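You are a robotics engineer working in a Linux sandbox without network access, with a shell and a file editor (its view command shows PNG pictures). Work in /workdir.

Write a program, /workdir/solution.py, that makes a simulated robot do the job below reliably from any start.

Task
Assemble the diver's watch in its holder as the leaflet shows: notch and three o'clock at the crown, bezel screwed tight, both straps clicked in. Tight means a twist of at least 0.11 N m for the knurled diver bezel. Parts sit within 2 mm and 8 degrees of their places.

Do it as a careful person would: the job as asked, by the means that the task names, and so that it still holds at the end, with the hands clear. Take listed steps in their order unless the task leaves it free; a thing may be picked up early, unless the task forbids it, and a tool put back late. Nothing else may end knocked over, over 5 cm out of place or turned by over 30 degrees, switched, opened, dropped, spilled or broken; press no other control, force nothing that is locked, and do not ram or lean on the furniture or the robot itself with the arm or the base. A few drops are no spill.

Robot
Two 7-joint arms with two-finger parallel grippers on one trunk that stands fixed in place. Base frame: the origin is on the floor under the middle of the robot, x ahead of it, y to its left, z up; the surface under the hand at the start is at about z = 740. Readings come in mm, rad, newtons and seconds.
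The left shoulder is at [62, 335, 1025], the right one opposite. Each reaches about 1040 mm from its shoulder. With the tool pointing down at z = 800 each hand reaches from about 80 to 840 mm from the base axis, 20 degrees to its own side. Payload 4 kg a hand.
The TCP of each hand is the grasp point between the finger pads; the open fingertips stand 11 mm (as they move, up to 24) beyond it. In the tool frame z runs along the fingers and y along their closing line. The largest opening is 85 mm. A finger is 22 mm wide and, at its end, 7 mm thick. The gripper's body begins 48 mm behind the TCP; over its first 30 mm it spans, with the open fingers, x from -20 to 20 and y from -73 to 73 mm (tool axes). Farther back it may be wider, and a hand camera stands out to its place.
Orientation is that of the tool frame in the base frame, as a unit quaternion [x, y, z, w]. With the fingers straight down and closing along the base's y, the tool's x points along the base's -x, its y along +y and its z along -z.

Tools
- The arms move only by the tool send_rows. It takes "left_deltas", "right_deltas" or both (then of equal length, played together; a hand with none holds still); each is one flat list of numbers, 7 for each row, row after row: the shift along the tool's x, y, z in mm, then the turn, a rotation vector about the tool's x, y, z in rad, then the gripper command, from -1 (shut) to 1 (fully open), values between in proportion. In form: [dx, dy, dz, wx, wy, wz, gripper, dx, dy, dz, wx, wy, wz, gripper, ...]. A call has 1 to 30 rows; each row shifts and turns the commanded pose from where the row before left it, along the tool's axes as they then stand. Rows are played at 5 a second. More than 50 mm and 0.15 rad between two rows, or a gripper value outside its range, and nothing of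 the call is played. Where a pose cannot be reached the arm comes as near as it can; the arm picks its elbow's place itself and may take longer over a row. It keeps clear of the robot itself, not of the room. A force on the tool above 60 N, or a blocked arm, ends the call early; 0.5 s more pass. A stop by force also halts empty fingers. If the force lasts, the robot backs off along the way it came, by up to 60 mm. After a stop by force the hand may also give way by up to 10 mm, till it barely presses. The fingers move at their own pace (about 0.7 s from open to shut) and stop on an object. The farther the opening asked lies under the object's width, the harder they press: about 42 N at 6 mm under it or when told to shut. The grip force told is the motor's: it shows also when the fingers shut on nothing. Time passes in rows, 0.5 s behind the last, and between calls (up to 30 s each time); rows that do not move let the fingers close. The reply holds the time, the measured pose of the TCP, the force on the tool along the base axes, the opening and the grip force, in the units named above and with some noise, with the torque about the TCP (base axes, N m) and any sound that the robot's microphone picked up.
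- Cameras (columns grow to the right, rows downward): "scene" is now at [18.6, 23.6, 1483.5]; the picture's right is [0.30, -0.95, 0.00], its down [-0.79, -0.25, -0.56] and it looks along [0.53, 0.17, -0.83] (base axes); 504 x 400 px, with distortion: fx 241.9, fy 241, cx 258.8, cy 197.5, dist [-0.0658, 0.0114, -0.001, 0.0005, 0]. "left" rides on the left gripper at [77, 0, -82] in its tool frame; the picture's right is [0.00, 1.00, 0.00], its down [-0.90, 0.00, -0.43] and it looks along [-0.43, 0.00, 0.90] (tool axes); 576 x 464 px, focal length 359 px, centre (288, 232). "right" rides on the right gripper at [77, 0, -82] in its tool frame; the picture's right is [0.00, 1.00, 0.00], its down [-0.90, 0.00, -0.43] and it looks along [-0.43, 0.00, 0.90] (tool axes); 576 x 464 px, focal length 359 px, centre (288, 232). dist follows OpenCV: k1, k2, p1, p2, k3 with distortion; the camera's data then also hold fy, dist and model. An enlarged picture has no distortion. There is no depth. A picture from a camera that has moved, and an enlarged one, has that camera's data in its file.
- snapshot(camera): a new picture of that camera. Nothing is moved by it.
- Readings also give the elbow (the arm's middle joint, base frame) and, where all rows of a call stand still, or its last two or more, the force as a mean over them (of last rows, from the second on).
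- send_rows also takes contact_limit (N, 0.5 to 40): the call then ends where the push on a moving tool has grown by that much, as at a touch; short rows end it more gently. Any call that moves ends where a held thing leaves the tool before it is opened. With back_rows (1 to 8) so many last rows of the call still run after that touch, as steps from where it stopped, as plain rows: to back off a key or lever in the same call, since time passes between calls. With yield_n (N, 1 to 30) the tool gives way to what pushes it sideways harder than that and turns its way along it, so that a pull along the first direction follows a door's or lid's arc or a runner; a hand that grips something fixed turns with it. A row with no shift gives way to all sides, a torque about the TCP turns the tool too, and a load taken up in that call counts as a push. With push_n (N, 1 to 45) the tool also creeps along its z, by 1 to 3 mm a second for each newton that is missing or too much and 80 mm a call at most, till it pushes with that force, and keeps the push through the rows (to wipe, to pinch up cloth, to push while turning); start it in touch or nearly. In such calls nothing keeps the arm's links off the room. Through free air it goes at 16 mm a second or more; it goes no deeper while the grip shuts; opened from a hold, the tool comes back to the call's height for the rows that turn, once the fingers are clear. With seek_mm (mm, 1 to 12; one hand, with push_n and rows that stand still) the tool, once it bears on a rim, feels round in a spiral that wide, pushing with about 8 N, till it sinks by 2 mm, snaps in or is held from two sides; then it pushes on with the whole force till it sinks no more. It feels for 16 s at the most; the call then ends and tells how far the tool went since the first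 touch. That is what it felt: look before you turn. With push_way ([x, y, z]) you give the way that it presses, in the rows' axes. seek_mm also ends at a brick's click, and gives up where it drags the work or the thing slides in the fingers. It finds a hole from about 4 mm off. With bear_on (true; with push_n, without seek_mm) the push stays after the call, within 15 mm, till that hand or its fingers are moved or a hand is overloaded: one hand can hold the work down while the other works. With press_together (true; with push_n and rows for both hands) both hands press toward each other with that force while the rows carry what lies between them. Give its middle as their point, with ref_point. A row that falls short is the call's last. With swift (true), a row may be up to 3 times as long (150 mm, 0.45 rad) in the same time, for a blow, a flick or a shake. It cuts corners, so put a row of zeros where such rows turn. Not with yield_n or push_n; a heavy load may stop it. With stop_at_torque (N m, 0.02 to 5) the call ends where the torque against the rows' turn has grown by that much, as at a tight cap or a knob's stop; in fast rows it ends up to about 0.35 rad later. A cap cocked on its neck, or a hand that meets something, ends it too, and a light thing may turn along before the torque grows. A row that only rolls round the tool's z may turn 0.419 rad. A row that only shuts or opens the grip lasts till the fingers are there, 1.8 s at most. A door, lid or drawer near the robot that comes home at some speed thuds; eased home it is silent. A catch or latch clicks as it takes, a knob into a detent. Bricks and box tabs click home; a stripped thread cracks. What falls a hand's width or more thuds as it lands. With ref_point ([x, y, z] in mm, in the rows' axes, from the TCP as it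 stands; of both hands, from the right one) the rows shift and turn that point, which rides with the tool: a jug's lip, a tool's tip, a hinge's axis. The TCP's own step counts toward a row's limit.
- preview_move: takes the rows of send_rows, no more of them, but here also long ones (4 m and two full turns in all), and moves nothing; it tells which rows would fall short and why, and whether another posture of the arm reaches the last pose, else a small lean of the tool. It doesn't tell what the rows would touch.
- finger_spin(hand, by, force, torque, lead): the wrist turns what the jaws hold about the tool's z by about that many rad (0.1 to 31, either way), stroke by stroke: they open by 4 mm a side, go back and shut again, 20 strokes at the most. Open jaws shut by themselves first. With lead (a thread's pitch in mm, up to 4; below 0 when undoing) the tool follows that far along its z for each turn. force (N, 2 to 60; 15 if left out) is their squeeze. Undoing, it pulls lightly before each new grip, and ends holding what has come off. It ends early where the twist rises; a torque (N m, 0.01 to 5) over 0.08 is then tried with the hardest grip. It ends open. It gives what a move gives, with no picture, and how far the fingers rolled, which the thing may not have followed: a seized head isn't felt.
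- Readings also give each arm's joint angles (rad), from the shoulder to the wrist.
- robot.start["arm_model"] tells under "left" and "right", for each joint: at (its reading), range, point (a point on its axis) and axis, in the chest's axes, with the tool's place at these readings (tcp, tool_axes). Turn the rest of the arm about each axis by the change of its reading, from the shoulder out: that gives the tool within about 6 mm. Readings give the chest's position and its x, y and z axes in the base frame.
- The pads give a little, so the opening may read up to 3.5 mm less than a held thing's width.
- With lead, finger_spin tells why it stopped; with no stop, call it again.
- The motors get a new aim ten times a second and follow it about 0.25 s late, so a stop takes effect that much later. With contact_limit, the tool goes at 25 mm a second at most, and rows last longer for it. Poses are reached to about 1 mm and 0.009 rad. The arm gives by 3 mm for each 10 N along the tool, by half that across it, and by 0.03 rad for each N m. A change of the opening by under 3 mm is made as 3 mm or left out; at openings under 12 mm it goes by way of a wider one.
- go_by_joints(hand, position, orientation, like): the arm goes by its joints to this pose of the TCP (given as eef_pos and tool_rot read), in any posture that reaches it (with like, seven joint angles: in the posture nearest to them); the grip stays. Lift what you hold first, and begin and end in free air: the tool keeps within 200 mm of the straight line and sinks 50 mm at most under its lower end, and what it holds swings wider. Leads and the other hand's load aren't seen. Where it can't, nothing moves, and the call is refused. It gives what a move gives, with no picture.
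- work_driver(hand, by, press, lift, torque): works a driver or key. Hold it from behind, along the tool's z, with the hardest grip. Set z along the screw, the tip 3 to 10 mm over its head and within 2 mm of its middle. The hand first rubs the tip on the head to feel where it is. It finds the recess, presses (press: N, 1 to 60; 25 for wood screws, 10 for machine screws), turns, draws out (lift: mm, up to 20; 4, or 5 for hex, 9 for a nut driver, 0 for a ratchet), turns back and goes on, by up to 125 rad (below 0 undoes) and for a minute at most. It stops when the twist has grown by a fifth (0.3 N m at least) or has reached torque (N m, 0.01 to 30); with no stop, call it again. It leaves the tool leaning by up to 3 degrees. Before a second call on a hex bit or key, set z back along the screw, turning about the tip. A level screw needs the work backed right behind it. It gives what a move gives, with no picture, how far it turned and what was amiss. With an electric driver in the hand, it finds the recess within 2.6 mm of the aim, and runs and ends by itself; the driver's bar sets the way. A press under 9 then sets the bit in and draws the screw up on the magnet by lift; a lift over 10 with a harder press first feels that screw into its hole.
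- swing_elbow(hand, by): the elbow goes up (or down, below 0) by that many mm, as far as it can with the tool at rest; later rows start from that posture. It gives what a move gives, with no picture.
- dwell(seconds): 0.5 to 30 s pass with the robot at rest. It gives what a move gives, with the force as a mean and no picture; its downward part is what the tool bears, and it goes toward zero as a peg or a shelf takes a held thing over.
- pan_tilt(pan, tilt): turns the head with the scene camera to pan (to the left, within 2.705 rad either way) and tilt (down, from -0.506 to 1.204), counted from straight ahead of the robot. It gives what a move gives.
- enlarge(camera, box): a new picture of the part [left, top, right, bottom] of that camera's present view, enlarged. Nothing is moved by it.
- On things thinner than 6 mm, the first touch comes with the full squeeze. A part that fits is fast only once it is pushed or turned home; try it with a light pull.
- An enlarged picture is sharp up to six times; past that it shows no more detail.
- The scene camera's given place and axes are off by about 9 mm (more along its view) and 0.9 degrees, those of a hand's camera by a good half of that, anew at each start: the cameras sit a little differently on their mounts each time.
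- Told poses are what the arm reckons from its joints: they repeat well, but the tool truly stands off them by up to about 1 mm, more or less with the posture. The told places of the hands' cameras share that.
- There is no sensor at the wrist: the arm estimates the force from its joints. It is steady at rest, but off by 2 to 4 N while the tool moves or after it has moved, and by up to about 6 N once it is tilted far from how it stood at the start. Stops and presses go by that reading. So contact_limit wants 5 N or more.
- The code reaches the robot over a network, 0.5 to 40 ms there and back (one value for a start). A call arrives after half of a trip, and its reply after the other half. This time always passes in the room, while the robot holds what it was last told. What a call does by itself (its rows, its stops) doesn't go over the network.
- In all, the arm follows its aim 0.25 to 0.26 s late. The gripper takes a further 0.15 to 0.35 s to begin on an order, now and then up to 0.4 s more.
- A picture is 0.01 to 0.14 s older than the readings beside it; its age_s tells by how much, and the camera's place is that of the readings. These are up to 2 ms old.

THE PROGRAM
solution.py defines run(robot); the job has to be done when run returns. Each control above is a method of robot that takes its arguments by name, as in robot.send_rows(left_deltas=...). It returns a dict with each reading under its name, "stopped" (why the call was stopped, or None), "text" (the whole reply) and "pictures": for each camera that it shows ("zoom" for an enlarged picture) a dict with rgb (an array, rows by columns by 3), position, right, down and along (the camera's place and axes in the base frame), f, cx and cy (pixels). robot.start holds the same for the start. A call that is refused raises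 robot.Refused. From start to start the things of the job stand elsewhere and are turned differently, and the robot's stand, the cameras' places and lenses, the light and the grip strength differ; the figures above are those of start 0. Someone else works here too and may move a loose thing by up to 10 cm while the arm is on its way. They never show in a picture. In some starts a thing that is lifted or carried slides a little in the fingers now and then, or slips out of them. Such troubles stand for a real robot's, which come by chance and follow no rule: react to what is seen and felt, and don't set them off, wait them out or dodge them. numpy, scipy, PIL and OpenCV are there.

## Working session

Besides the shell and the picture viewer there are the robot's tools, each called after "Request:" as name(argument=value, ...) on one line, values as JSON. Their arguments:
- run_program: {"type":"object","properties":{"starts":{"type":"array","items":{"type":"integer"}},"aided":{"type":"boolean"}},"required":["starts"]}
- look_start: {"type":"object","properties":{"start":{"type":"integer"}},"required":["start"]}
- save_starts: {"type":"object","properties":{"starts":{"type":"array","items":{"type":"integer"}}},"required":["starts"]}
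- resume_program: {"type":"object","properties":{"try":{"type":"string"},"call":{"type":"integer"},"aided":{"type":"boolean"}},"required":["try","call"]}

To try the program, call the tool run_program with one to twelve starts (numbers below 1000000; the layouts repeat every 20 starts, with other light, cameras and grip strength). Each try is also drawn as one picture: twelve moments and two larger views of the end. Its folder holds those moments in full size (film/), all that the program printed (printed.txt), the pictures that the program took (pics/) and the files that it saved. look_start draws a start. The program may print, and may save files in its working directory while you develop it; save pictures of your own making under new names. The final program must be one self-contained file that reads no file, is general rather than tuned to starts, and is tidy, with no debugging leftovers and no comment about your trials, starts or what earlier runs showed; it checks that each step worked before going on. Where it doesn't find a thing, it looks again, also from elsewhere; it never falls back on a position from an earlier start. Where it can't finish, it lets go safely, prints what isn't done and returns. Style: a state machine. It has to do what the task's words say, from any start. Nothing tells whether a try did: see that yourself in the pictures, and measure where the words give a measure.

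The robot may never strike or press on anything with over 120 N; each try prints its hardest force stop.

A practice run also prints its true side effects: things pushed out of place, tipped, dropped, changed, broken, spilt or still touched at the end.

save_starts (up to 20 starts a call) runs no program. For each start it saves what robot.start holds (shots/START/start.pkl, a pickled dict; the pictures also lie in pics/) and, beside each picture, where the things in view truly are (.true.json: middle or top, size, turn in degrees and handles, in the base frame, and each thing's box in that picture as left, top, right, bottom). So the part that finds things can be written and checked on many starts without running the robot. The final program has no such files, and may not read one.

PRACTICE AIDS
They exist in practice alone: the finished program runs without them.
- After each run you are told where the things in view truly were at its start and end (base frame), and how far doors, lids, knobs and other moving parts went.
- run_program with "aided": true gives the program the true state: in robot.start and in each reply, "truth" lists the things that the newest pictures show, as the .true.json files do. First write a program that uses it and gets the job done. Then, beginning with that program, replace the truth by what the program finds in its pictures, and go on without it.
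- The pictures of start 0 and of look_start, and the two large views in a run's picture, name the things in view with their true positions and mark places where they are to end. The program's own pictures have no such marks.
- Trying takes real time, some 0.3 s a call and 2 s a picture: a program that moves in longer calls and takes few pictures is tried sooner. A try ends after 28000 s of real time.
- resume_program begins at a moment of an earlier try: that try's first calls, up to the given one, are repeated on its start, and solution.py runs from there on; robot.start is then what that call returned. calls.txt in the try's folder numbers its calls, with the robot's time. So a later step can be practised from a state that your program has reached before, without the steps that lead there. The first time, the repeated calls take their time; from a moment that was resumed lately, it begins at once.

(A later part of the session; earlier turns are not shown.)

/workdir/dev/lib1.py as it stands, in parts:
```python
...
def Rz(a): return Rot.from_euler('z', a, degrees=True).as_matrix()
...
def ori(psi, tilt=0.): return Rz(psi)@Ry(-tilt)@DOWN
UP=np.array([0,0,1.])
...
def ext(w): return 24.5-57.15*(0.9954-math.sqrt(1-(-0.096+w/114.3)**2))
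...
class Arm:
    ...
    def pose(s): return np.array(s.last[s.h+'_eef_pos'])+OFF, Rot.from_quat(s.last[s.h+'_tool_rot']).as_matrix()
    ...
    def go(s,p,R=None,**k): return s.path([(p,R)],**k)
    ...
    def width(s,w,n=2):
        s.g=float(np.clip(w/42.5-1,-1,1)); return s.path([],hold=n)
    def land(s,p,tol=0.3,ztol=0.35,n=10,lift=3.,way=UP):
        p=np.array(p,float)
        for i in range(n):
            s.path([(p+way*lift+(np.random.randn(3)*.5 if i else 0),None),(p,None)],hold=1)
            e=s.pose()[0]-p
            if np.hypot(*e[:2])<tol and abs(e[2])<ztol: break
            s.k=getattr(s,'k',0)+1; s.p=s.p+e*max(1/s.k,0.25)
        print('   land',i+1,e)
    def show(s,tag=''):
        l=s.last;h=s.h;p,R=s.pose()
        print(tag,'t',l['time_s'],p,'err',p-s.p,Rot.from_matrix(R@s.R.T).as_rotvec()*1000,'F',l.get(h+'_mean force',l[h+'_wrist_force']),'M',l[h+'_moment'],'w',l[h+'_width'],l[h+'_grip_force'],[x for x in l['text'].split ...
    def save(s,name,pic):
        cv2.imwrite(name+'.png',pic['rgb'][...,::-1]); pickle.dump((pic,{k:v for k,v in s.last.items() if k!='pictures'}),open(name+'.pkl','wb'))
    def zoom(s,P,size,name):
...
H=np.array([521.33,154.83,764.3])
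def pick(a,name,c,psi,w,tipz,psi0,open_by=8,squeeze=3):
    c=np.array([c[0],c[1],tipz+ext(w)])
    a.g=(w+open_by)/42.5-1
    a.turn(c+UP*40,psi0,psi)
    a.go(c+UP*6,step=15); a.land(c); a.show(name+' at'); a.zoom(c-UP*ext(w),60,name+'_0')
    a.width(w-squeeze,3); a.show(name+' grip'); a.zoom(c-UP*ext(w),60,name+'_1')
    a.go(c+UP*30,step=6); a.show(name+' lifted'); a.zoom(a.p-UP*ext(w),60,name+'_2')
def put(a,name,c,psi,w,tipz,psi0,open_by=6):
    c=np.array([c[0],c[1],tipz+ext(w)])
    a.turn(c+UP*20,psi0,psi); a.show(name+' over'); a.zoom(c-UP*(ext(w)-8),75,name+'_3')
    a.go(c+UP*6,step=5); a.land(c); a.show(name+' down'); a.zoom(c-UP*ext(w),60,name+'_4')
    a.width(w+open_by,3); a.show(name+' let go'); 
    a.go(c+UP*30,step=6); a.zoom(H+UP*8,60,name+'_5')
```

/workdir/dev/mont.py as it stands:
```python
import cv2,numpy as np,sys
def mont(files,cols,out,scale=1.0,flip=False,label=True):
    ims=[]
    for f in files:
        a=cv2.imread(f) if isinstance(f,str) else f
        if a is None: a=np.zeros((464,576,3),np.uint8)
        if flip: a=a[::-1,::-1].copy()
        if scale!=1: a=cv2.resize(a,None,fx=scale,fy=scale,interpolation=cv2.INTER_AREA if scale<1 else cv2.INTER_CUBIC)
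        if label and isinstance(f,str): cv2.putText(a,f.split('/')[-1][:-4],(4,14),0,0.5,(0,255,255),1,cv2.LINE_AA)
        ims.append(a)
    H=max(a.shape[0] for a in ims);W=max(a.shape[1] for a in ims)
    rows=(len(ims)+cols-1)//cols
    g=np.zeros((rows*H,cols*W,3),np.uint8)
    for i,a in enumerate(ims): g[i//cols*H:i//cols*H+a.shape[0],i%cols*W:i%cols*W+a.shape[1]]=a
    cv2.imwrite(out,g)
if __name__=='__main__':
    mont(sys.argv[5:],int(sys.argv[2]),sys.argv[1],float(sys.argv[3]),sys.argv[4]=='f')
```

View /workdir/pics/a.png

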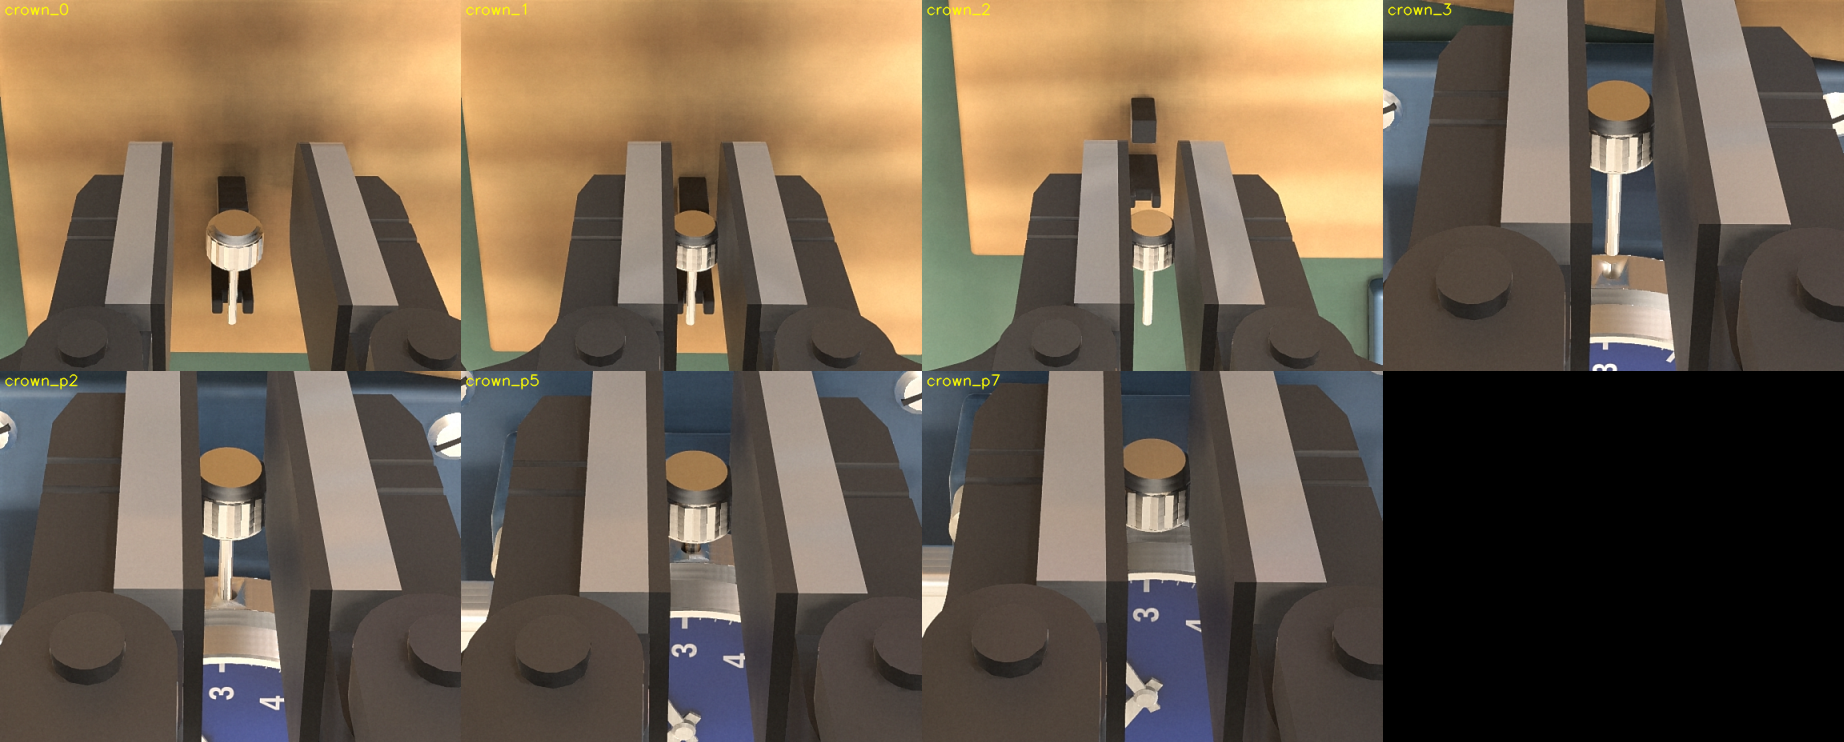

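```bash
cd /workdir/dev; python3 - <<'E'
s=open('lib1.py').read()
s=s.replace("[x for x in l['text'].split('\\n') if 'sound' in x.lower() or 'hear' in x.lower()])","[x for x in l['text'].split('\\n') if not x.startswith(('left','right','time_s','chest','head pan'))])")
open('lib1.py','w').write(s)
E
cat > e3.py <<'E'
def run(robot):
    a=Arm(robot); a.g=1.8/42.5-1
    X=Rz(-90)[:,0]
    a.p=a.p-X*1.3; a.R=ori(-270)
    for i in range(4):
        o=a.go(a.p-X*1.5,hold=2); a.show('push %d'%i); 
        if o['stopped'] or abs(o['left_mean force'][1])>25: break
    a.zoom(a.p-UP*20-X*15,40,'crown_p')
    a.go(a.pose()[0]-X*.3,hold=2); a.show('relax')
    a.width(18,3); a.go(a.p+UP*30,step=8); a.zoom(H+UP*8+X*8,60,'crown_5')
    pick(a,'oring',[479.2,338.3],-281,38.5,759+0.3,-270)
    put(a,'oring',H,-270,38.5,H[2]+11.6,-281)
    pick(a,'crys',[430.8,272.1],-281,38.4,759+1.4,-270)
    put(a,'crys',H,-270,38.4,H[2]+11.6,-281)
    pick(a,'bezel',[595.9,-12.2],-189,46.5,759+2,-270)
    c=np.array([H[0],H[1],H[2]+11.5+2+ext(46.5)])
    a.go(c+UP*15,ori(-180)); a.land(c+UP*3); a.zoom(H+UP*12,60,'bezel_3')
    for i in range(4):
        o=a.go(a.p-UP*2.2,hold=2); a.show('down %d'%i); a.zoom(H+UP*12,60,'bezel_d%d'%i)
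        if o['left_mean force'][2]>6: break
E
cat lib1.py e3.py > ../solution.py
```

```text
(no output)
```

Request:
resume_program(try="011_start0", call=146, aided=true)

```text
start 0: the program ran to its end; ended at 222 s after 71 calls; force stops 0; side effects: pw bezel is still touched; picture: runs/012_start0/film.png
truly, at the start (base frame, mm): steel diver case middle [610.0, 238.0, 765.0], turned -101.0 degrees; notched casing ring middle [586.0, 318.0, 761.0], turned -101.0 degrees; blue dial movement middle [518.0, 255.0, 763.0], turned -101.0 degrees; stemmed diver crown middle [607.0, 64.0, 763.0], turned -99.0 degrees; orange dial ring middle [478.0, 338.0, 760.0], turned -101.0 degrees; knurled diver bezel middle [595.0, -12.0, 763.0], turned -99.0 degrees; short diver strap middle [470.0, 81.0, 762.0], turned -99.0 degrees; long diver strap middle [456.0, 10.0, 761.0], turned -99.0 degrees; case parts board middle [530.0, 290.0, 750.0], turned -101.0 degrees; strap parts board middle [507.0, 38.0, 752.0], turned -99.0 degrees; clock battery middle [407.0, -227.0, 761.0], turned -90.0 degrees; blue dial pan middle [570.0, -330.0, 760.0], turned -90.0 degrees; rubber shaft washer middle [407.0, -305.0, 760.0], turned -90.0 degrees; dial rest middle [570.0, -330.0, 746.0], turned -90.0 degrees; leaflet middle [833.0, 199.0, 873.0], turned -95.0 degrees; washer board middle [407.0, -315.0, 750.0], turned -90.0 degrees
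truly, at the end (base frame, mm): steel diver case middle [520.0, 155.0, 770.0], turned -90.0 degrees; blue dial movement middle [520.0, 155.0, 770.0], turned -89.0 degrees; stemmed diver crown middle [520.0, 134.0, 768.0], turned -90.0 degrees; knurled diver bezel middle [520.0, 155.0, 776.0], turned -90.0 degrees; short diver strap middle [470.0, 81.0, 762.0], turned -99.0 degrees; long diver strap middle [456.0, 10.0, 761.0], turned -99.0 degrees; strap parts board middle [507.0, 38.0, 752.0], turned -99.0 degrees; case parts board middle [530.0, 290.0, 750.0], turned -101.0 degrees; brass shaft washer middle [407.0, -360.0, 760.0], turned -90.0 degrees; rubber shaft washer middle [407.0, -305.0, 760.0], turned -90.0 degrees; knurled shaft nut middle [407.0, -415.0, 762.0], turned -90.0 degrees; washer board middle [407.0, -315.0, 750.0], turned -90.0 degrees; leaflet middle [833.0, 199.0, 873.0], turned -95.0 degrees; clock battery middle [407.0, -227.0, 761.0], turned -90.0 degrees; blue dial pan middle [570.0, -330.0, 760.0], turned -90.0 degrees; wooden clock case middle [579.0, -515.0, 751.0], turned -90.0 degrees
54.3 0.1 []
       knurled diver bezel [595.0, -12.0, 763.0] -99.0 0 [759.0, 766.0]
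bezel grip t 212.4 [596.2  -12.15 782.8 ] err [ 0.3   0.05 -0.13] [ 2.15  1.84 -1.07] F [-0.88, 0.4, 2.39] M [-0.08, -0.01, -0.07] w 46.3 20.1 []
       knurled diver bezel [595.0, -12.0, 763.0] -99.0 0 [759.0, 766.0]
bezel lifted t 214.1 [596.   -12.05 812.7 ] err [ 0.1   0.15 -0.23] [ 3.99 -0.31 -1.07] F [1.3, 0.4, -0.8] M [-0.15, 0.16, -0.06] w 46.3 20.1 []
       knurled diver bezel [595.0, -12.0, 792.0] -99.0 0 [789.0, 796.0]
   land 1 [-0.23  0.12  0.27]
       steel diver case [520.0, 156.0, 770.0] -90.0 0 [764.0, 775.0]
       blue dial movement [520.0, 156.0, 770.0] -89.0 0 [766.0, 773.0]
       stemmed diver crown [520.0, 136.0, 768.0] -89.0 9 [763.0, 774.0]
       knurled diver bezel [520.0, 155.0, 783.0] -90.0 0 [779.0, 787.0]
down 0 t 218.1 [521.2  154.95 800.9 ] err [-0.13  0.12  0.37] [4. 0. 2.] F [-0.05, -0.53, 1.66] M [0.11, -0.01, -0.12] w 46.3 20.2 []
       steel diver case [520.0, 156.0, 770.0] -90.0 0 [764.0, 775.0]
       blue dial movement [520.0, 156.0, 770.0] -89.0 0 [766.0, 773.0]
       stemmed diver crown [520.0, 136.0, 768.0] -89.0 9 [763.0, 774.0]
       knurled diver bezel [520.0, 155.0, 781.0] -90.0 0 [777.0, 784.0]
down 1 t 219.2 [521.2  154.95 798.9 ] err [-0.13  0.12  0.57] [4. 0. 2.] F [0.75, -0.85, 2.63] M [0.19, 0.08, -0.1] w 46.3 20.6 []
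       steel diver case [520.0, 156.0, 770.0] -90.0 0 [764.0, 775.0]
       blue dial movement [520.0, 156.0, 770.0] -89.0 0 [766.0, 773.0]
       stemmed diver crown [520.0, 136.0, 768.0] -89.0 9 [763.0, 774.0]
       knurled diver bezel [520.0, 155.0, 779.0] -90.0 0 [775.0, 782.0]
down 2 t 220.4 [521.3  154.95 798.7 ] err [-0.03  0.12  2.57] [6. 0. 2.] F [-0.1, -0.38, 5.91] M [0.27, 0.12, -0.1] w 46.3 20.7 []
       steel diver case [520.0, 156.0, 770.0] -90.0 0 [764.0, 776.0]
       blue dial movement [520.0, 156.0, 770.0] -89.0 0 [766.0, 773.0]
       stemmed diver crown [520.0, 136.0, 768.0] -89.0 9 [763.0, 774.0]
       knurled diver bezel [520.0, 155.0, 778.0] -90.0 0 [775.0, 782.0]
down 3 t 221.5 [521.4  154.35 796.2 ] err [ 0.07 -0.48  2.27] [ 2. -2. -0.] F [0.49, -1.32, 4.67] M [0.13, 0.07, -0.13] w 46.3 20.2 []
       steel diver case [520.0, 155.0, 770.0] -90.0 0 [764.0, 775.0]
       blue dial movement [520.0, 155.0, 770.0] -89.0 0 [766.0, 773.0]
       stemmed diver crown [520.0, 134.0, 768.0] -90.0 9 [763.0, 774.0]
       knurled diver bezel [520.0, 155.0, 776.0] -90.0 0 [772.0, 780.0]
```

```bash
cd /workdir; R=runs/012_start0; cat $R/printed.txt | grep -v -e strap -e 'diver case' -e 'notched' -e 'dial mov' | cut -c1-260 | head -64; python3 dev/mont.py pics/a.png 5 0.66 n $R/crown_{p,5}.png $R/oring_{1,2,3,4,5}.png $R/crys_{1,2,3,4,5}.png $R/bezel_{3,d2,d3}.png
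```

```text
push 0 t 155.1 [521.4  120.95 790.6 ] err [ 0.1 -2.7  0. ] [-1.41 -1.41  2.83] F [0.82, -5.46, -0.44] M [0.0, 0.29, 0.02] w 8.3 23.2 []
push 1 t 156.2 [521.2  120.95 791.1 ] err [-0.1 -4.2  0.5] [-5.66 -2.83 -2.83] F [2.04, -7.98, -0.82] M [-0.06, 0.27, 0.0] w 8.3 23.3 []
push 2 t 157.3 [521.1  121.15 791.4 ] err [-0.2 -5.5  0.8] [-7.07 -4.24 -2.83] F [1.27, -9.47, -0.93] M [-0.1, 0.27, 0.01] w 8.3 23.6 []
push 3 t 158.4 [520.9  121.55 791.8 ] err [-0.4 -6.6  1.2] [-8.49 -5.66 -2.83] F [1.99, -11.57, -0.86] M [-0.1, 0.31, -0.01] w 8.3 22.9 []
       stemmed diver crown [520.0, 137.0, 769.0] -90.0 3 [764.0, 774.0]
relax t 159.5 [521.   121.25 791.7 ] err [ 0.1 -0.6 -0.1] [ 1.41 -1.41 -0.  ] F [1.29, -4.03, -1.11] M [0.02, 0.26, -0.02] w 8.3 23.0 []
       stemmed diver crown [520.0, 136.0, 768.0] -89.0 9 [763.0, 774.0]
   land 8 [ 0.    0.15 -0.08]
oring at t 174.6 [479.2  338.45 782.3 ] err [ 0.    0.15 -0.08] [ 1.   -4.36  2.22] F [0.7, 0.2, 0.8] M [0.0, 0.11, -0.07] w 46.3 0.1 []
       orange dial ring [478.0, 338.0, 760.0] -101.0 0 [759.0, 761.0]
oring grip t 176.8 [479.3  338.35 782.5 ] err [0.1  0.05 0.12] [7.17 0.73 2.22] F [0.21, -0.05, 0.23] M [0.07, 0.05, -0.1] w 35.9 0.1 []
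       orange dial ring [481.0, 338.0, 757.0] -99.0 21 [749.0, 765.0]
oring lifted t 178.6 [479.3  338.05 812.6 ] err [ 0.1  -0.25  0.22] [7.17 0.73 2.22] F [0.3, 0.1, -0.2] M [-0.03, 0.02, -0.07] w 35.9 0.0 []
       orange dial ring [481.0, 338.0, 757.0] -99.0 21 [749.0, 765.0]
oring over t 180.3 [521.4  154.35 818.3 ] err [ 0.07 -0.48 -0.68] [7.07 4.24 2.83] F [-0.7, 0.3, 0.3] M [-0.04, -0.1, 0.04] w 35.9 0.0 []
       stemmed diver crown [520.0, 136.0, 768.0] -89.0 9 [763.0, 774.0]
   land 4 [-0.23 -0.08 -0.08]
oring down t 186.1 [521.1  154.75 798.9 ] err [-0.23 -0.08 -0.08] [7.07 4.24 2.83] F [0.5, -0.1, 0.1] M [-0.04, 0.03, 0.09] w 35.9 0.1 []
       stemmed diver crown [520.0, 136.0, 768.0] -89.0 9 [763.0, 774.0]
oring let go t 187.6 [521.1  154.85 799.  ] err [-0.23  0.02  0.02] [-1.41  1.41  2.83] F [0.36, -0.03, -0.31] M [-0.14, 0.02, 0.12] w 43.9 0.0 []
       stemmed diver crown [520.0, 136.0, 768.0] -89.0 9 [763.0, 774.0]
   land 1 [-0.   -0.25  0.11]
crys at t 193.2 [430.8  271.85 783.6 ] err [-0.   -0.25  0.11] [ 1.27 -1.54  2.22] F [0.8, 0.3, 0.5] M [-0.08, 0.29, 0.0] w 47.3 0.0 []
       thick diver crystal [430.0, 272.0, 761.0] -101.0 0 [759.0, 762.0]
crys grip t 195.1 [431.   271.65 784.6 ] err [ 0.2  -0.45  1.11] [ 1.   -4.36  2.22] F [0.33, 0.39, 2.64] M [-0.04, 0.27, 0.02] w 35.9 1.2 []
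       thick diver crystal [430.0, 272.0, 761.0] -101.0 1 [759.0, 763.0]
crys lifted t 196.8 [430.3  272.35 813.4 ] err [-0.5   0.25 -0.09] [ 1.   -4.36  2.22] F [0.5, -0.8, -0.3] M [0.07, 0.12, 0.02] w 35.6 0.0 []
       thick diver crystal [430.0, 272.0, 761.0] -100.0 0 [759.0, 762.0]
crys over t 198.3 [521.4  154.35 819.1 ] err [ 0.07 -0.48  0.11] [7.07 4.24 2.83] F [0.5, 0.4, -0.8] M [-0.09, 0.05, -0.14] w 35.6 0.1 []
       stemmed diver crown [520.0, 136.0, 768.0] -89.0 9 [763.0, 774.0]
   land 1 [-0.13 -0.18 -0.29]
crys down t 200.8 [521.2  154.65 798.7 ] err [-0.13 -0.18 -0.29] [ 5.66  2.83 -0.  ] F [0.2, 0.8, 1.1] M [-0.16, 0.01, -0.04] w 35.6 0.0 []
       stemmed diver crown [520.0, 136.0, 768.0] -89.0 9 [763.0, 774.0]
crys let go t 202.3 [521.2  154.65 798.8 ] err [-0.13 -0.18 -0.19] [ 5.66  2.83 -0.  ] F [0.09, 0.78, 1.13] M [-0.16, -0.01, -0.04] w 44.5 0.2 []
       stemmed diver crown [520.0, 136.0, 768.0] -89.0 9 [763.0, 774.0]
   land 2 [ 0.2   0.15 -0.33]
bezel at t 210.7 [596.1  -12.05 782.6 ] err [ 0.2   0.15 -0.33] [6.14 1.52 0.93] F [-0.6, 0.2, 1.2] M [-0.04, -0.04, -0.06] w 54.3 0.1 []
       knurled diver bezel [595.0, -12.0, 763.0] -99.0 0 [759.0, 766.0]
bezel grip t 212.4 [596.2  -12.15 782.8 ] err [ 0.3   0.05 -0.13] [ 2.15  1.84 -1.07] F [-0.88, 0.4, 2.39] M [-0.08, -0.01, -0.07] w 46.3 20.1 []
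       knurled diver bezel [595.0, -12.0, 763.0] -99.0 0 [759.0, 766.0]
bezel lifted t 214.1 [596.   -12.05 812.7 ] err [ 0.1   0.15 -0.23] [ 3.99 -0.31 -1.07] F [1.3, 0.4, -0.8] M [-0.15, 0.16, -0.06] w 46.3 20.1 []
       knurled diver bezel [595.0, -12.0, 792.0] -99.0 0 [789.0, 796.0]
   land 1 [-0.23  0.12  0.27]
       stemmed diver crown [520.0, 136.0, 768.0] -89.0 9 [763.0, 774.0]
       knurled diver bezel [520.0, 155.0, 783.0] -90.0 0 [779.0, 787.0]
down 0 t 218.1 [521.2  154.95 800.9 ] err [-0.13  0.12  0.37] [4. 0. 2.] F [-0.05, -0.53, 1.66] M [0.11, -0.01, -0.12] w 46.3 20.2 []
       stemmed diver crown [520.0, 136.0, 768.0] -89.0 9 [763.0, 774.0]
       knurled diver bezel [520.0, 155.0, 781.0] -90.0 0 [777.0, 784.0]
down 1 t 219.2 [521.2  154.95 798.9 ] err [-0.13  0.12  0.57] [4. 0. 2.] F [0.75, -0.85, 2.63] M [0.19, 0.08, -0.1] w 46.3 20.6 []
       stemmed diver crown [520.0, 136.0, 768.0] -89.0 9 [763.0, 774.0]
       knurled diver bezel [520.0, 155.0, 779.0] -90.0 0 [775.0, 782.0]
down 2 t 220.4 [521.3  154.95 798.7 ] err [-0.03  0.12  2.57] [6. 0. 2.] F [-0.1, -0.38, 5.91] M [0.27, 0.12, -0.1] w 46.3 20.7 []
       stemmed diver crown [520.0, 136.0, 768.0] -89.0 9 [763.0, 774.0]
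       knurled diver bezel [520.0, 155.0, 778.0] -90.0 0 [775.0, 782.0]
down 3 t 221.5 [521.4  154.35 796.2 ] err [ 0.07 -0.48  2.27] [ 2. -2. -0.] F [0.49, -1.32, 4.67] M [0.13, 0.07, -0.13] w 46.3 20.2 []
       stemmed diver crown [520.0, 134.0, 768.0] -90.0 9 [763.0, 774.0]
       knurled diver bezel [520.0, 155.0, 776.0] -90.0 0 [772.0, 780.0]
```

View /workdir/pics/a.png

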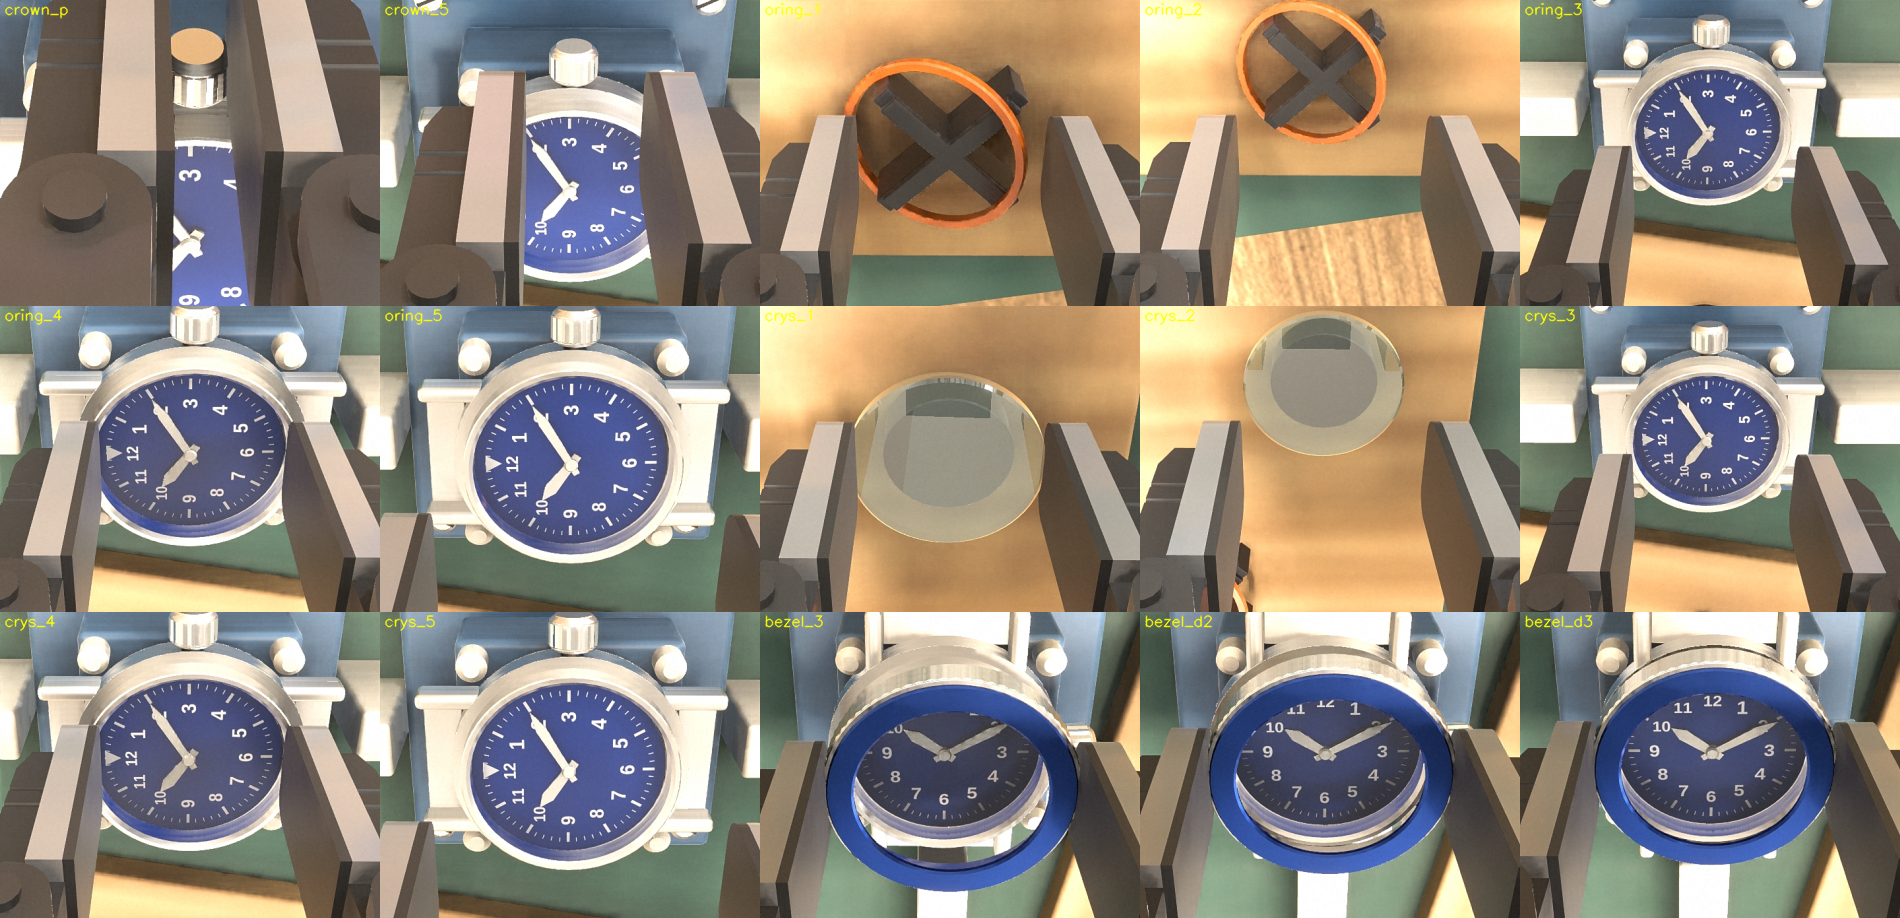

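```bash
cd /workdir/dev; cat > e4.py <<'E'
def run(robot):
    a=Arm(robot); a.g=-1
    X=Rz(-90)[:,0]
    a.p=a.p-X*1.3; a.R=ori(-270)
    for i in range(9):
        o=a.go(a.p-X*2.5,hold=2); a.show('push %d'%i); 
        if o['stopped'] or abs(o['left_mean force'][1])>40 or 'click' in o['text']: break
    a.zoom(a.p-UP*20-X*15,40,'crown_p')
    a.go(a.pose()[0]+X*1,hold=2); a.show('relax')
    a.width(18,3); a.go(a.p+UP*30,step=8); a.zoom(H+UP*8+X*8,60,'crown_5')
    a.width(10); c=np.array([587.4,317.7,759+3.5+24.4+6])
    a.go(c+UP*30,ori(-270)); a.land(c)
    for i in range(7):
        o=a.go(a.p-UP*2.2,hold=3); a.show('touch'); 
        if o['left_mean force'][2]>10: break
    a.zoom(a.pose()[0]-UP*24,50,'touch')
    a.go(a.p+UP*30)
E
cat lib1.py e4.py > ../solution.py
```

```text
(no output)
```

Request:
resume_program(try="011_start0", call=146, aided=true)

```text
start 0: the program ran to its end; ended at 182 s after 26 calls; force stops 0; side effects: none; picture: runs/013_start0/film.png
truly, at the start (base frame, mm): steel diver case middle [610.0, 238.0, 765.0], turned -101.0 degrees; notched casing ring middle [586.0, 318.0, 761.0], turned -101.0 degrees; blue dial movement middle [518.0, 255.0, 763.0], turned -101.0 degrees; stemmed diver crown middle [607.0, 64.0, 763.0], turned -99.0 degrees; orange dial ring middle [478.0, 338.0, 760.0], turned -101.0 degrees; knurled diver bezel middle [595.0, -12.0, 763.0], turned -99.0 degrees; short diver strap middle [470.0, 81.0, 762.0], turned -99.0 degrees; long diver strap middle [456.0, 10.0, 761.0], turned -99.0 degrees; case parts board middle [530.0, 290.0, 750.0], turned -101.0 degrees; strap parts board middle [507.0, 38.0, 752.0], turned -99.0 degrees; clock battery middle [407.0, -227.0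, 761.0], turned -90.0 degrees; blue dial pan middle [570.0, -330.0, 760.0], turned -90.0 degrees; rubber shaft washer middle [407.0, -305.0, 760.0], turned -90.0 degrees; dial rest middle [570.0, -330.0, 746.0], turned -90.0 degrees; leaflet middle [833.0, 199.0, 873.0], turned -95.0 degrees; washer board middle [407.0, -315.0, 750.0], turned -90.0 degrees
truly, at the end (base frame, mm): steel diver case middle [520.0, 156.0, 770.0], turned -90.0 degrees; blue dial movement middle [520.0, 156.0, 770.0], turned -89.0 degrees; stemmed diver crown middle [520.0, 134.0, 768.0], turned -91.0 degrees; knurled diver bezel middle [595.0, -12.0, 763.0], turned -99.0 degrees; short diver strap middle [470.0, 81.0, 762.0], turned -99.0 degrees; long diver strap middle [456.0, 10.0, 761.0], turned -99.0 degrees; case parts board middle [530.0, 290.0, 750.0], turned -101.0 degrees; leaflet middle [833.0, 199.0, 873.0], turned -95.0 degrees; brass shaft washer middle [407.0, -360.0, 760.0], turned -90.0 degrees; rubber shaft washer middle [407.0, -305.0, 760.0], turned -90.0 degrees; knurled shaft nut middle [407.0, -415.0, 762.0], turned -90.0 degrees; strap parts board middle [507.0, 38.0, 752.0], turned -99.0 degrees; washer board middle [407.0, -315.0, 750.0], turned -90.0 degrees; clock battery middle [407.0, -227.0, 761.0], turned -90.0 degrees; blue dial pan middle [570.0, -330.0, 760.0], turned -90.0 degrees; wooden clock case middle [579.0, -515.0, 751.0], turned -90.0 degrees
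 -6.1  0.6] [-8.49 -2.83 -2.83] F [1.84, -10.45, -0.72] M [-0.12, 0.29, 0.01] w 8.3 23.3 []
push 2 t 157.3 [521.3  121.45 791.2 ] err [-0.1 -8.2  0.6] [-11.32  -2.83  -5.66] F [1.35, -12.83, -0.39] M [-0.19, 0.3, 0.0] w 8.3 22.8 []
push 3 t 158.4 [521.   122.25 792.7 ] err [-0.4 -9.9  2.1] [-14.14  -5.66  -5.66] F [1.46, -14.75, -0.98] M [-0.29, 0.25, 0.02] w 8.3 22.9 []
push 4 t 159.5 [521.   122.35 792.8 ] err [ -0.4 -12.3   2.2] [-18.39  -7.07  -5.66] F [0.68, -18.03, -0.24] M [-0.31, 0.28, 0.04] w 8.3 23.0 []
push 5 t 160.6 [521.1  122.35 793.3 ] err [ -0.3 -14.8   2.7] [-24.04  -7.07  -8.49] F [0.17, -20.5, -0.58] M [-0.38, 0.28, 0.04] w 8.3 23.1 []
push 6 t 161.7 [521.1  122.45 793.4 ] err [ -0.3 -17.2   2.8] [-25.46  -8.49 -11.31] F [0.79, -22.8, -0.03] M [-0.42, 0.28, 0.05] w 8.3 23.1 []
push 7 t 162.8 [520.9  122.75 794.2 ] err [ -0.5 -19.4   3.6] [-31.11 -11.31 -14.14] F [0.95, -26.43, 0.0] M [-0.5, 0.26, 0.03] w 8.3 22.5 []
push 8 t 163.9 [521.   122.95 794.9 ] err [ -0.4 -21.7   4.3] [-35.36  -9.9  -14.14] F [0.65, -29.08, 0.66] M [-0.57, 0.25, 0.04] w 8.3 22.5 []
       steel diver case [520.0, 156.0, 771.0] -90.0 5 [764.0, 779.0]
       blue dial movement [520.0, 156.0, 771.0] -89.0 5 [766.0, 776.0]
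       stemmed diver crown [520.0, 137.0, 772.0] -91.0 6 [766.0, 777.0]
relax t 165.1 [521.2  122.05 795.1 ] err [0.2 0.1 0.2] [ 1.41 -1.41  1.41] F [0.66, -3.2, -0.75] M [-0.01, 0.19, 0.03] w 8.3 22.8 []
       steel diver case [520.0, 156.0, 770.0] -90.0 0 [764.0, 775.0]
       blue dial movement [520.0, 156.0, 770.0] -89.0 0 [766.0, 773.0]
       stemmed diver crown [520.0, 134.0, 768.0] -91.0 9 [763.0, 774.0]
   land 2 [0.1  0.05 0.3 ]
touch t 175.0 [587.5  317.65 791.3 ] err [ 0.1  -0.05  0.6 ] [ 4.24 -1.41  1.41] F [1.18, -0.72, 0.76] M [0.08, 0.21, 0.01] w 9.1 0.1 []
touch t 176.3 [587.9  317.55 789.  ] err [ 0.5  -0.15  0.5 ] [ 4.24 -1.41  1.41] F [0.37, -0.26, 1.07] M [0.03, 0.12, 0.02] w 9.1 0.1 []
touch t 177.6 [587.7  317.65 787.3 ] err [ 0.3  -0.05  1.  ] [ 4.24 -1.41  1.41] F [0.58, -0.28, 1.08] M [0.02, 0.15, 0.0] w 9.1 0.1 []
touch t 178.9 [588.   317.55 785.2 ] err [ 0.6  -0.15  1.1 ] [ 1.41 -1.41  1.41] F [0.42, -0.04, 2.57] M [-0.03, 0.14, 0.03] w 9.1 0.0 []
touch t 180.2 [588.1  317.55 785.1 ] err [ 0.7  -0.15  3.2 ] [ 1.41 -1.41  1.41] F [-0.99, 0.21, 7.18] M [-0.04, 0.2, 0.04] w 9.1 0.3 []
touch t 181.5 [588.1  317.55 785.1 ] err [ 0.7  -0.15  5.4 ] [ 1.41 -1.41  1.41] F [-2.18, 0.3, 10.78] M [-0.04, 0.21, 0.02] w 9.1 0.5 []
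```

```bash
cd /workdir; ls runs/002_start1 runs/003_start0 runs/004_start0 | head -70; ls pics; R=runs/013_start0; python3 dev/mont.py pics/a.png 3 1 n $R/crown_{p,5}.png $R/touch.png
```

```text
runs/002_start1:
pics

runs/003_start0:
calls.txt
film
film.png
leaf.pkl
leaf.png
leafz.pkl
leafz.png
pics
printed.txt
scene.pkl
scene.png
solution.py

runs/004_start0:
calls.txt
film
film.png
leaf.pkl
leaf.png
panel0.pkl
panel0.png
panel1.pkl
panel1.png
panel10.pkl
panel10.png
panel2.pkl
panel2.png
panel3.pkl
panel3.png
panel4.pkl
panel4.png
panel5.pkl
panel5.png
panel6.pkl
panel6.png
panel7.pkl
panel7.png
panel8.pkl
panel8.png
panel9.pkl
panel9.png
pics
printed.txt
solution.py
top_bezel.pkl
top_bezel.png
top_case.pkl
top_case.png
top_crown.pkl
top_crown.png
top_crys.pkl
top_crys.png
top_holder.pkl
top_holder.png
top_long.pkl
top_long.png
top_mov.pkl
top_mov.png
top_oring.pkl
top_oring.png
top_ring.pkl
top_ring.png
top_short.pkl
top_short.png
topz_bezel.pkl
topz_bezel.png
a.png
b.png
c.png
sheet0.png
sheet1.png
v.png
v2.png
v3.png
v4.png
```

View /workdir/pics/a.png

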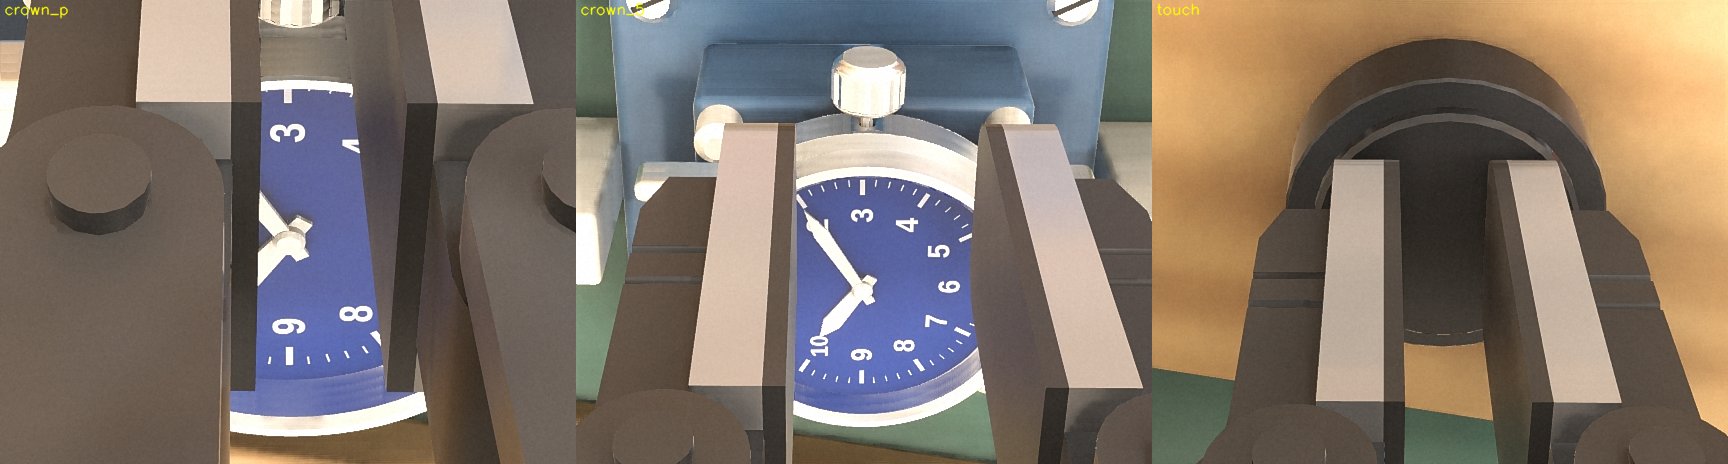

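```bash
cd /workdir; R=runs/004_start0; python3 dev/mont.py pics/a.png 4 0.8 f $R/panel{0..10}.png
```

```text
(no output)
```

View /workdir/pics/a.png

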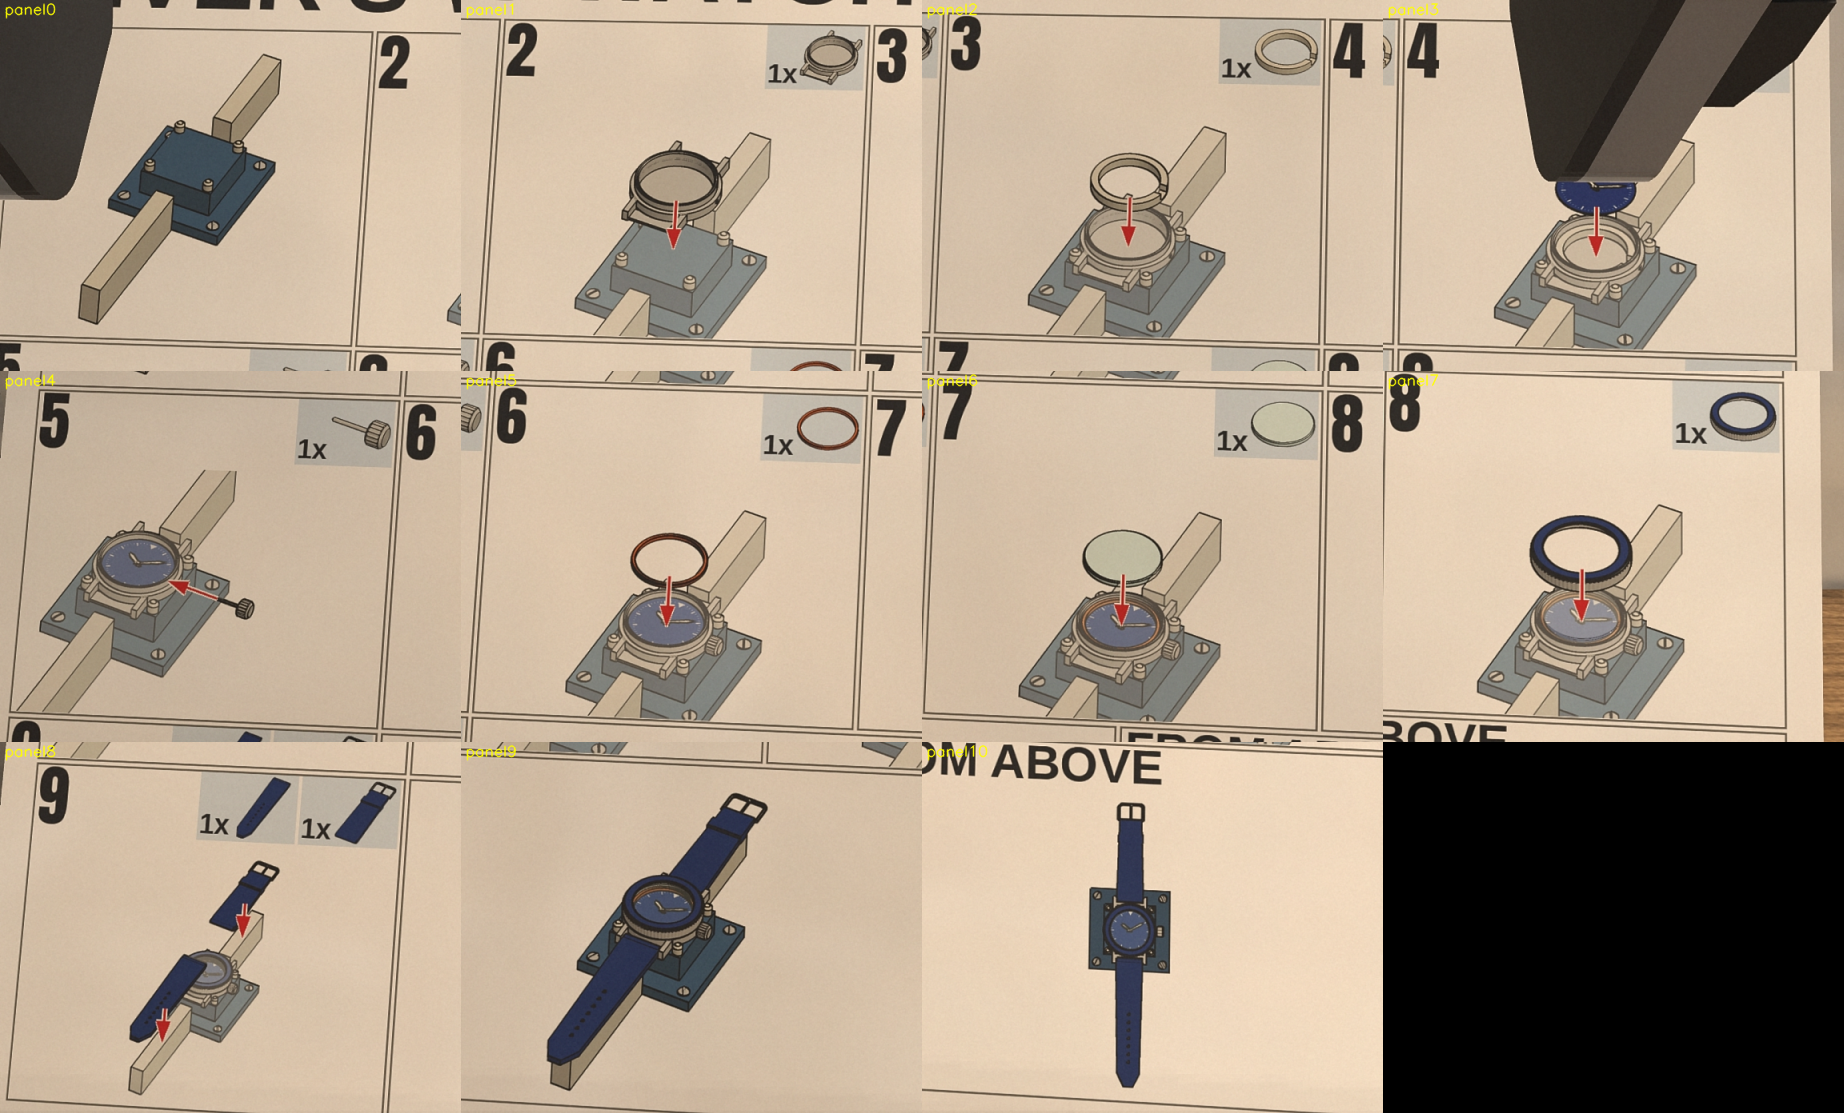

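View /workdir/runs/013_start0/film.png

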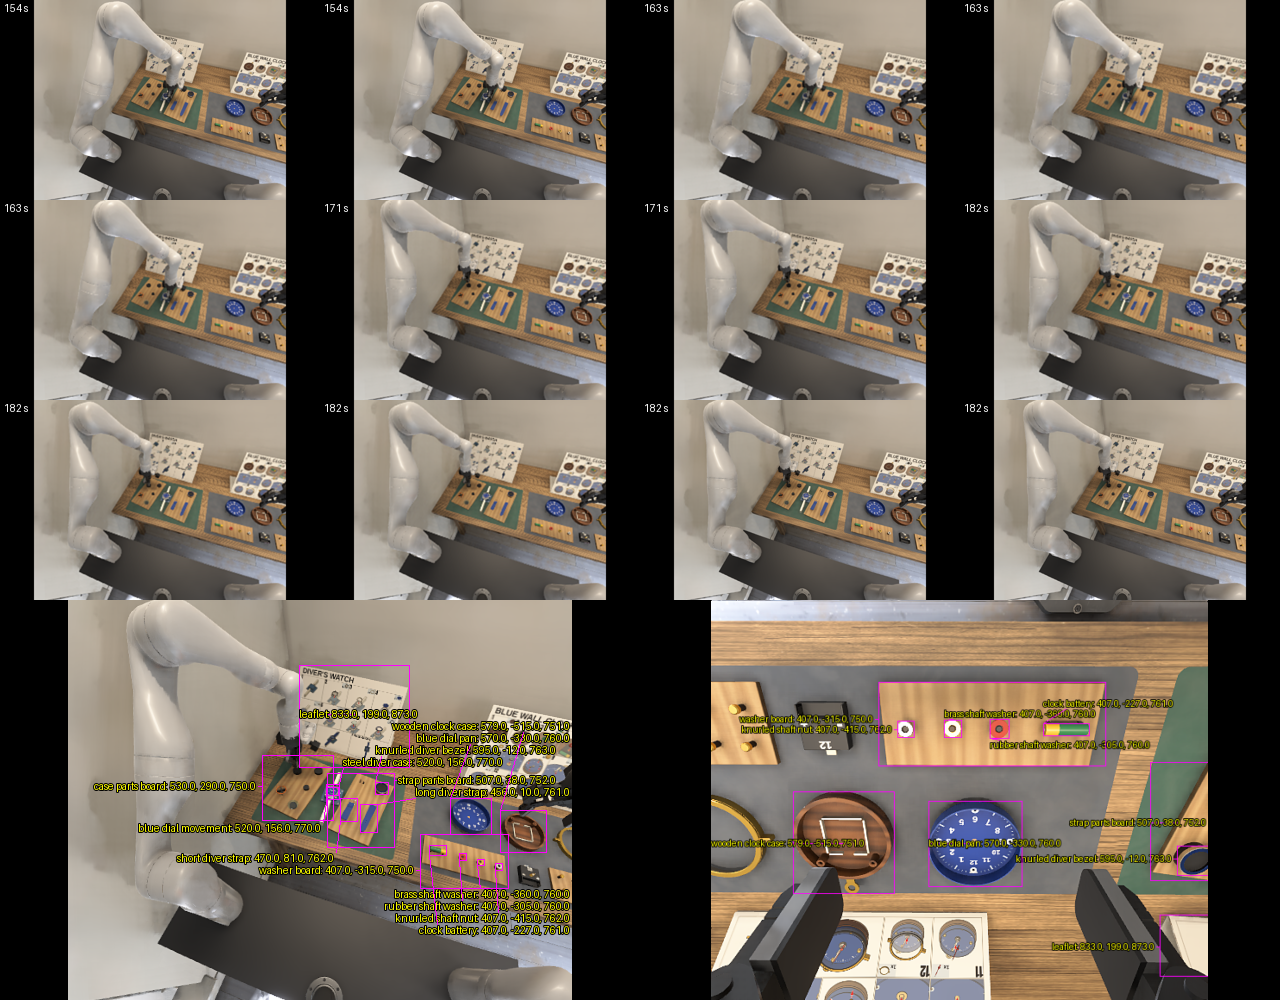

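```bash
cd /workdir; ls runs/013_start0/film runs/013_start0; tail -30 runs/013_start0/calls.txt | cut -c1-200; grep -v '^       ' runs/013_start0/printed.txt | head -3
```

```text
runs/013_start0:
calls.txt
crown_5.pkl
crown_5.png
crown_p.pkl
crown_p.png
film
film.png
pics
printed.txt
solution.py
touch.pkl
touch.png

runs/013_start0/film:
00_154s.png
01_154s.png
02_163s.png
03_163s.png
04_163s.png
05_171s.png
06_171s.png
07_182s.png
08_182s.png
09_182s.png
10_182s.png
11_182s.png
143 151.7 s enlarge
144 152.8 s send_rows
145 153.9 s send_rows
146 154.0 s enlarge
147 155.1 s send_rows
148 156.2 s send_rows
149 157.3 s send_rows
150 158.4 s send_rows
151 159.5 s send_rows
152 160.6 s send_rows
153 161.7 s send_rows
154 162.8 s send_rows
155 163.9 s send_rows
156 163.9 s enlarge
157 165.1 s send_rows
158 166.6 s send_rows
159 168.1 s send_rows
160 168.1 s enlarge
161 169.4 s send_rows
162 171.5 s send_rows
163 172.6 s send_rows
164 173.7 s send_rows
165 175.0 s send_rows
166 176.3 s send_rows
167 177.6 s send_rows
168 178.9 s send_rows
169 180.2 s send_rows
170 181.5 s send_rows
171 181.5 s enlarge
172 182.4 s send_rows
push 0 t 155.1 [521.4  120.95 790.7 ] err [ 0.  -3.7  0.1] [-2.83 -2.83  2.83] F [1.43, -6.66, -0.58] M [-0.01, 0.28, 0.01] w 8.3 23.5 []
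push 1 t 156.2 [521.3  121.05 791.2 ] err [-0.1 -6.1  0.6] [-8.49 -2.83 -2.83] F [1.84, -10.45, -0.72] M [-0.12, 0.29, 0.01] w 8.3 23.3 []
push 2 t 157.3 [521.3  121.45 791.2 ] err [-0.1 -8.2  0.6] [-11.32  -2.83  -5.66] F [1.35, -12.83, -0.39] M [-0.19, 0.3, 0.0] w 8.3 22.8 []
```

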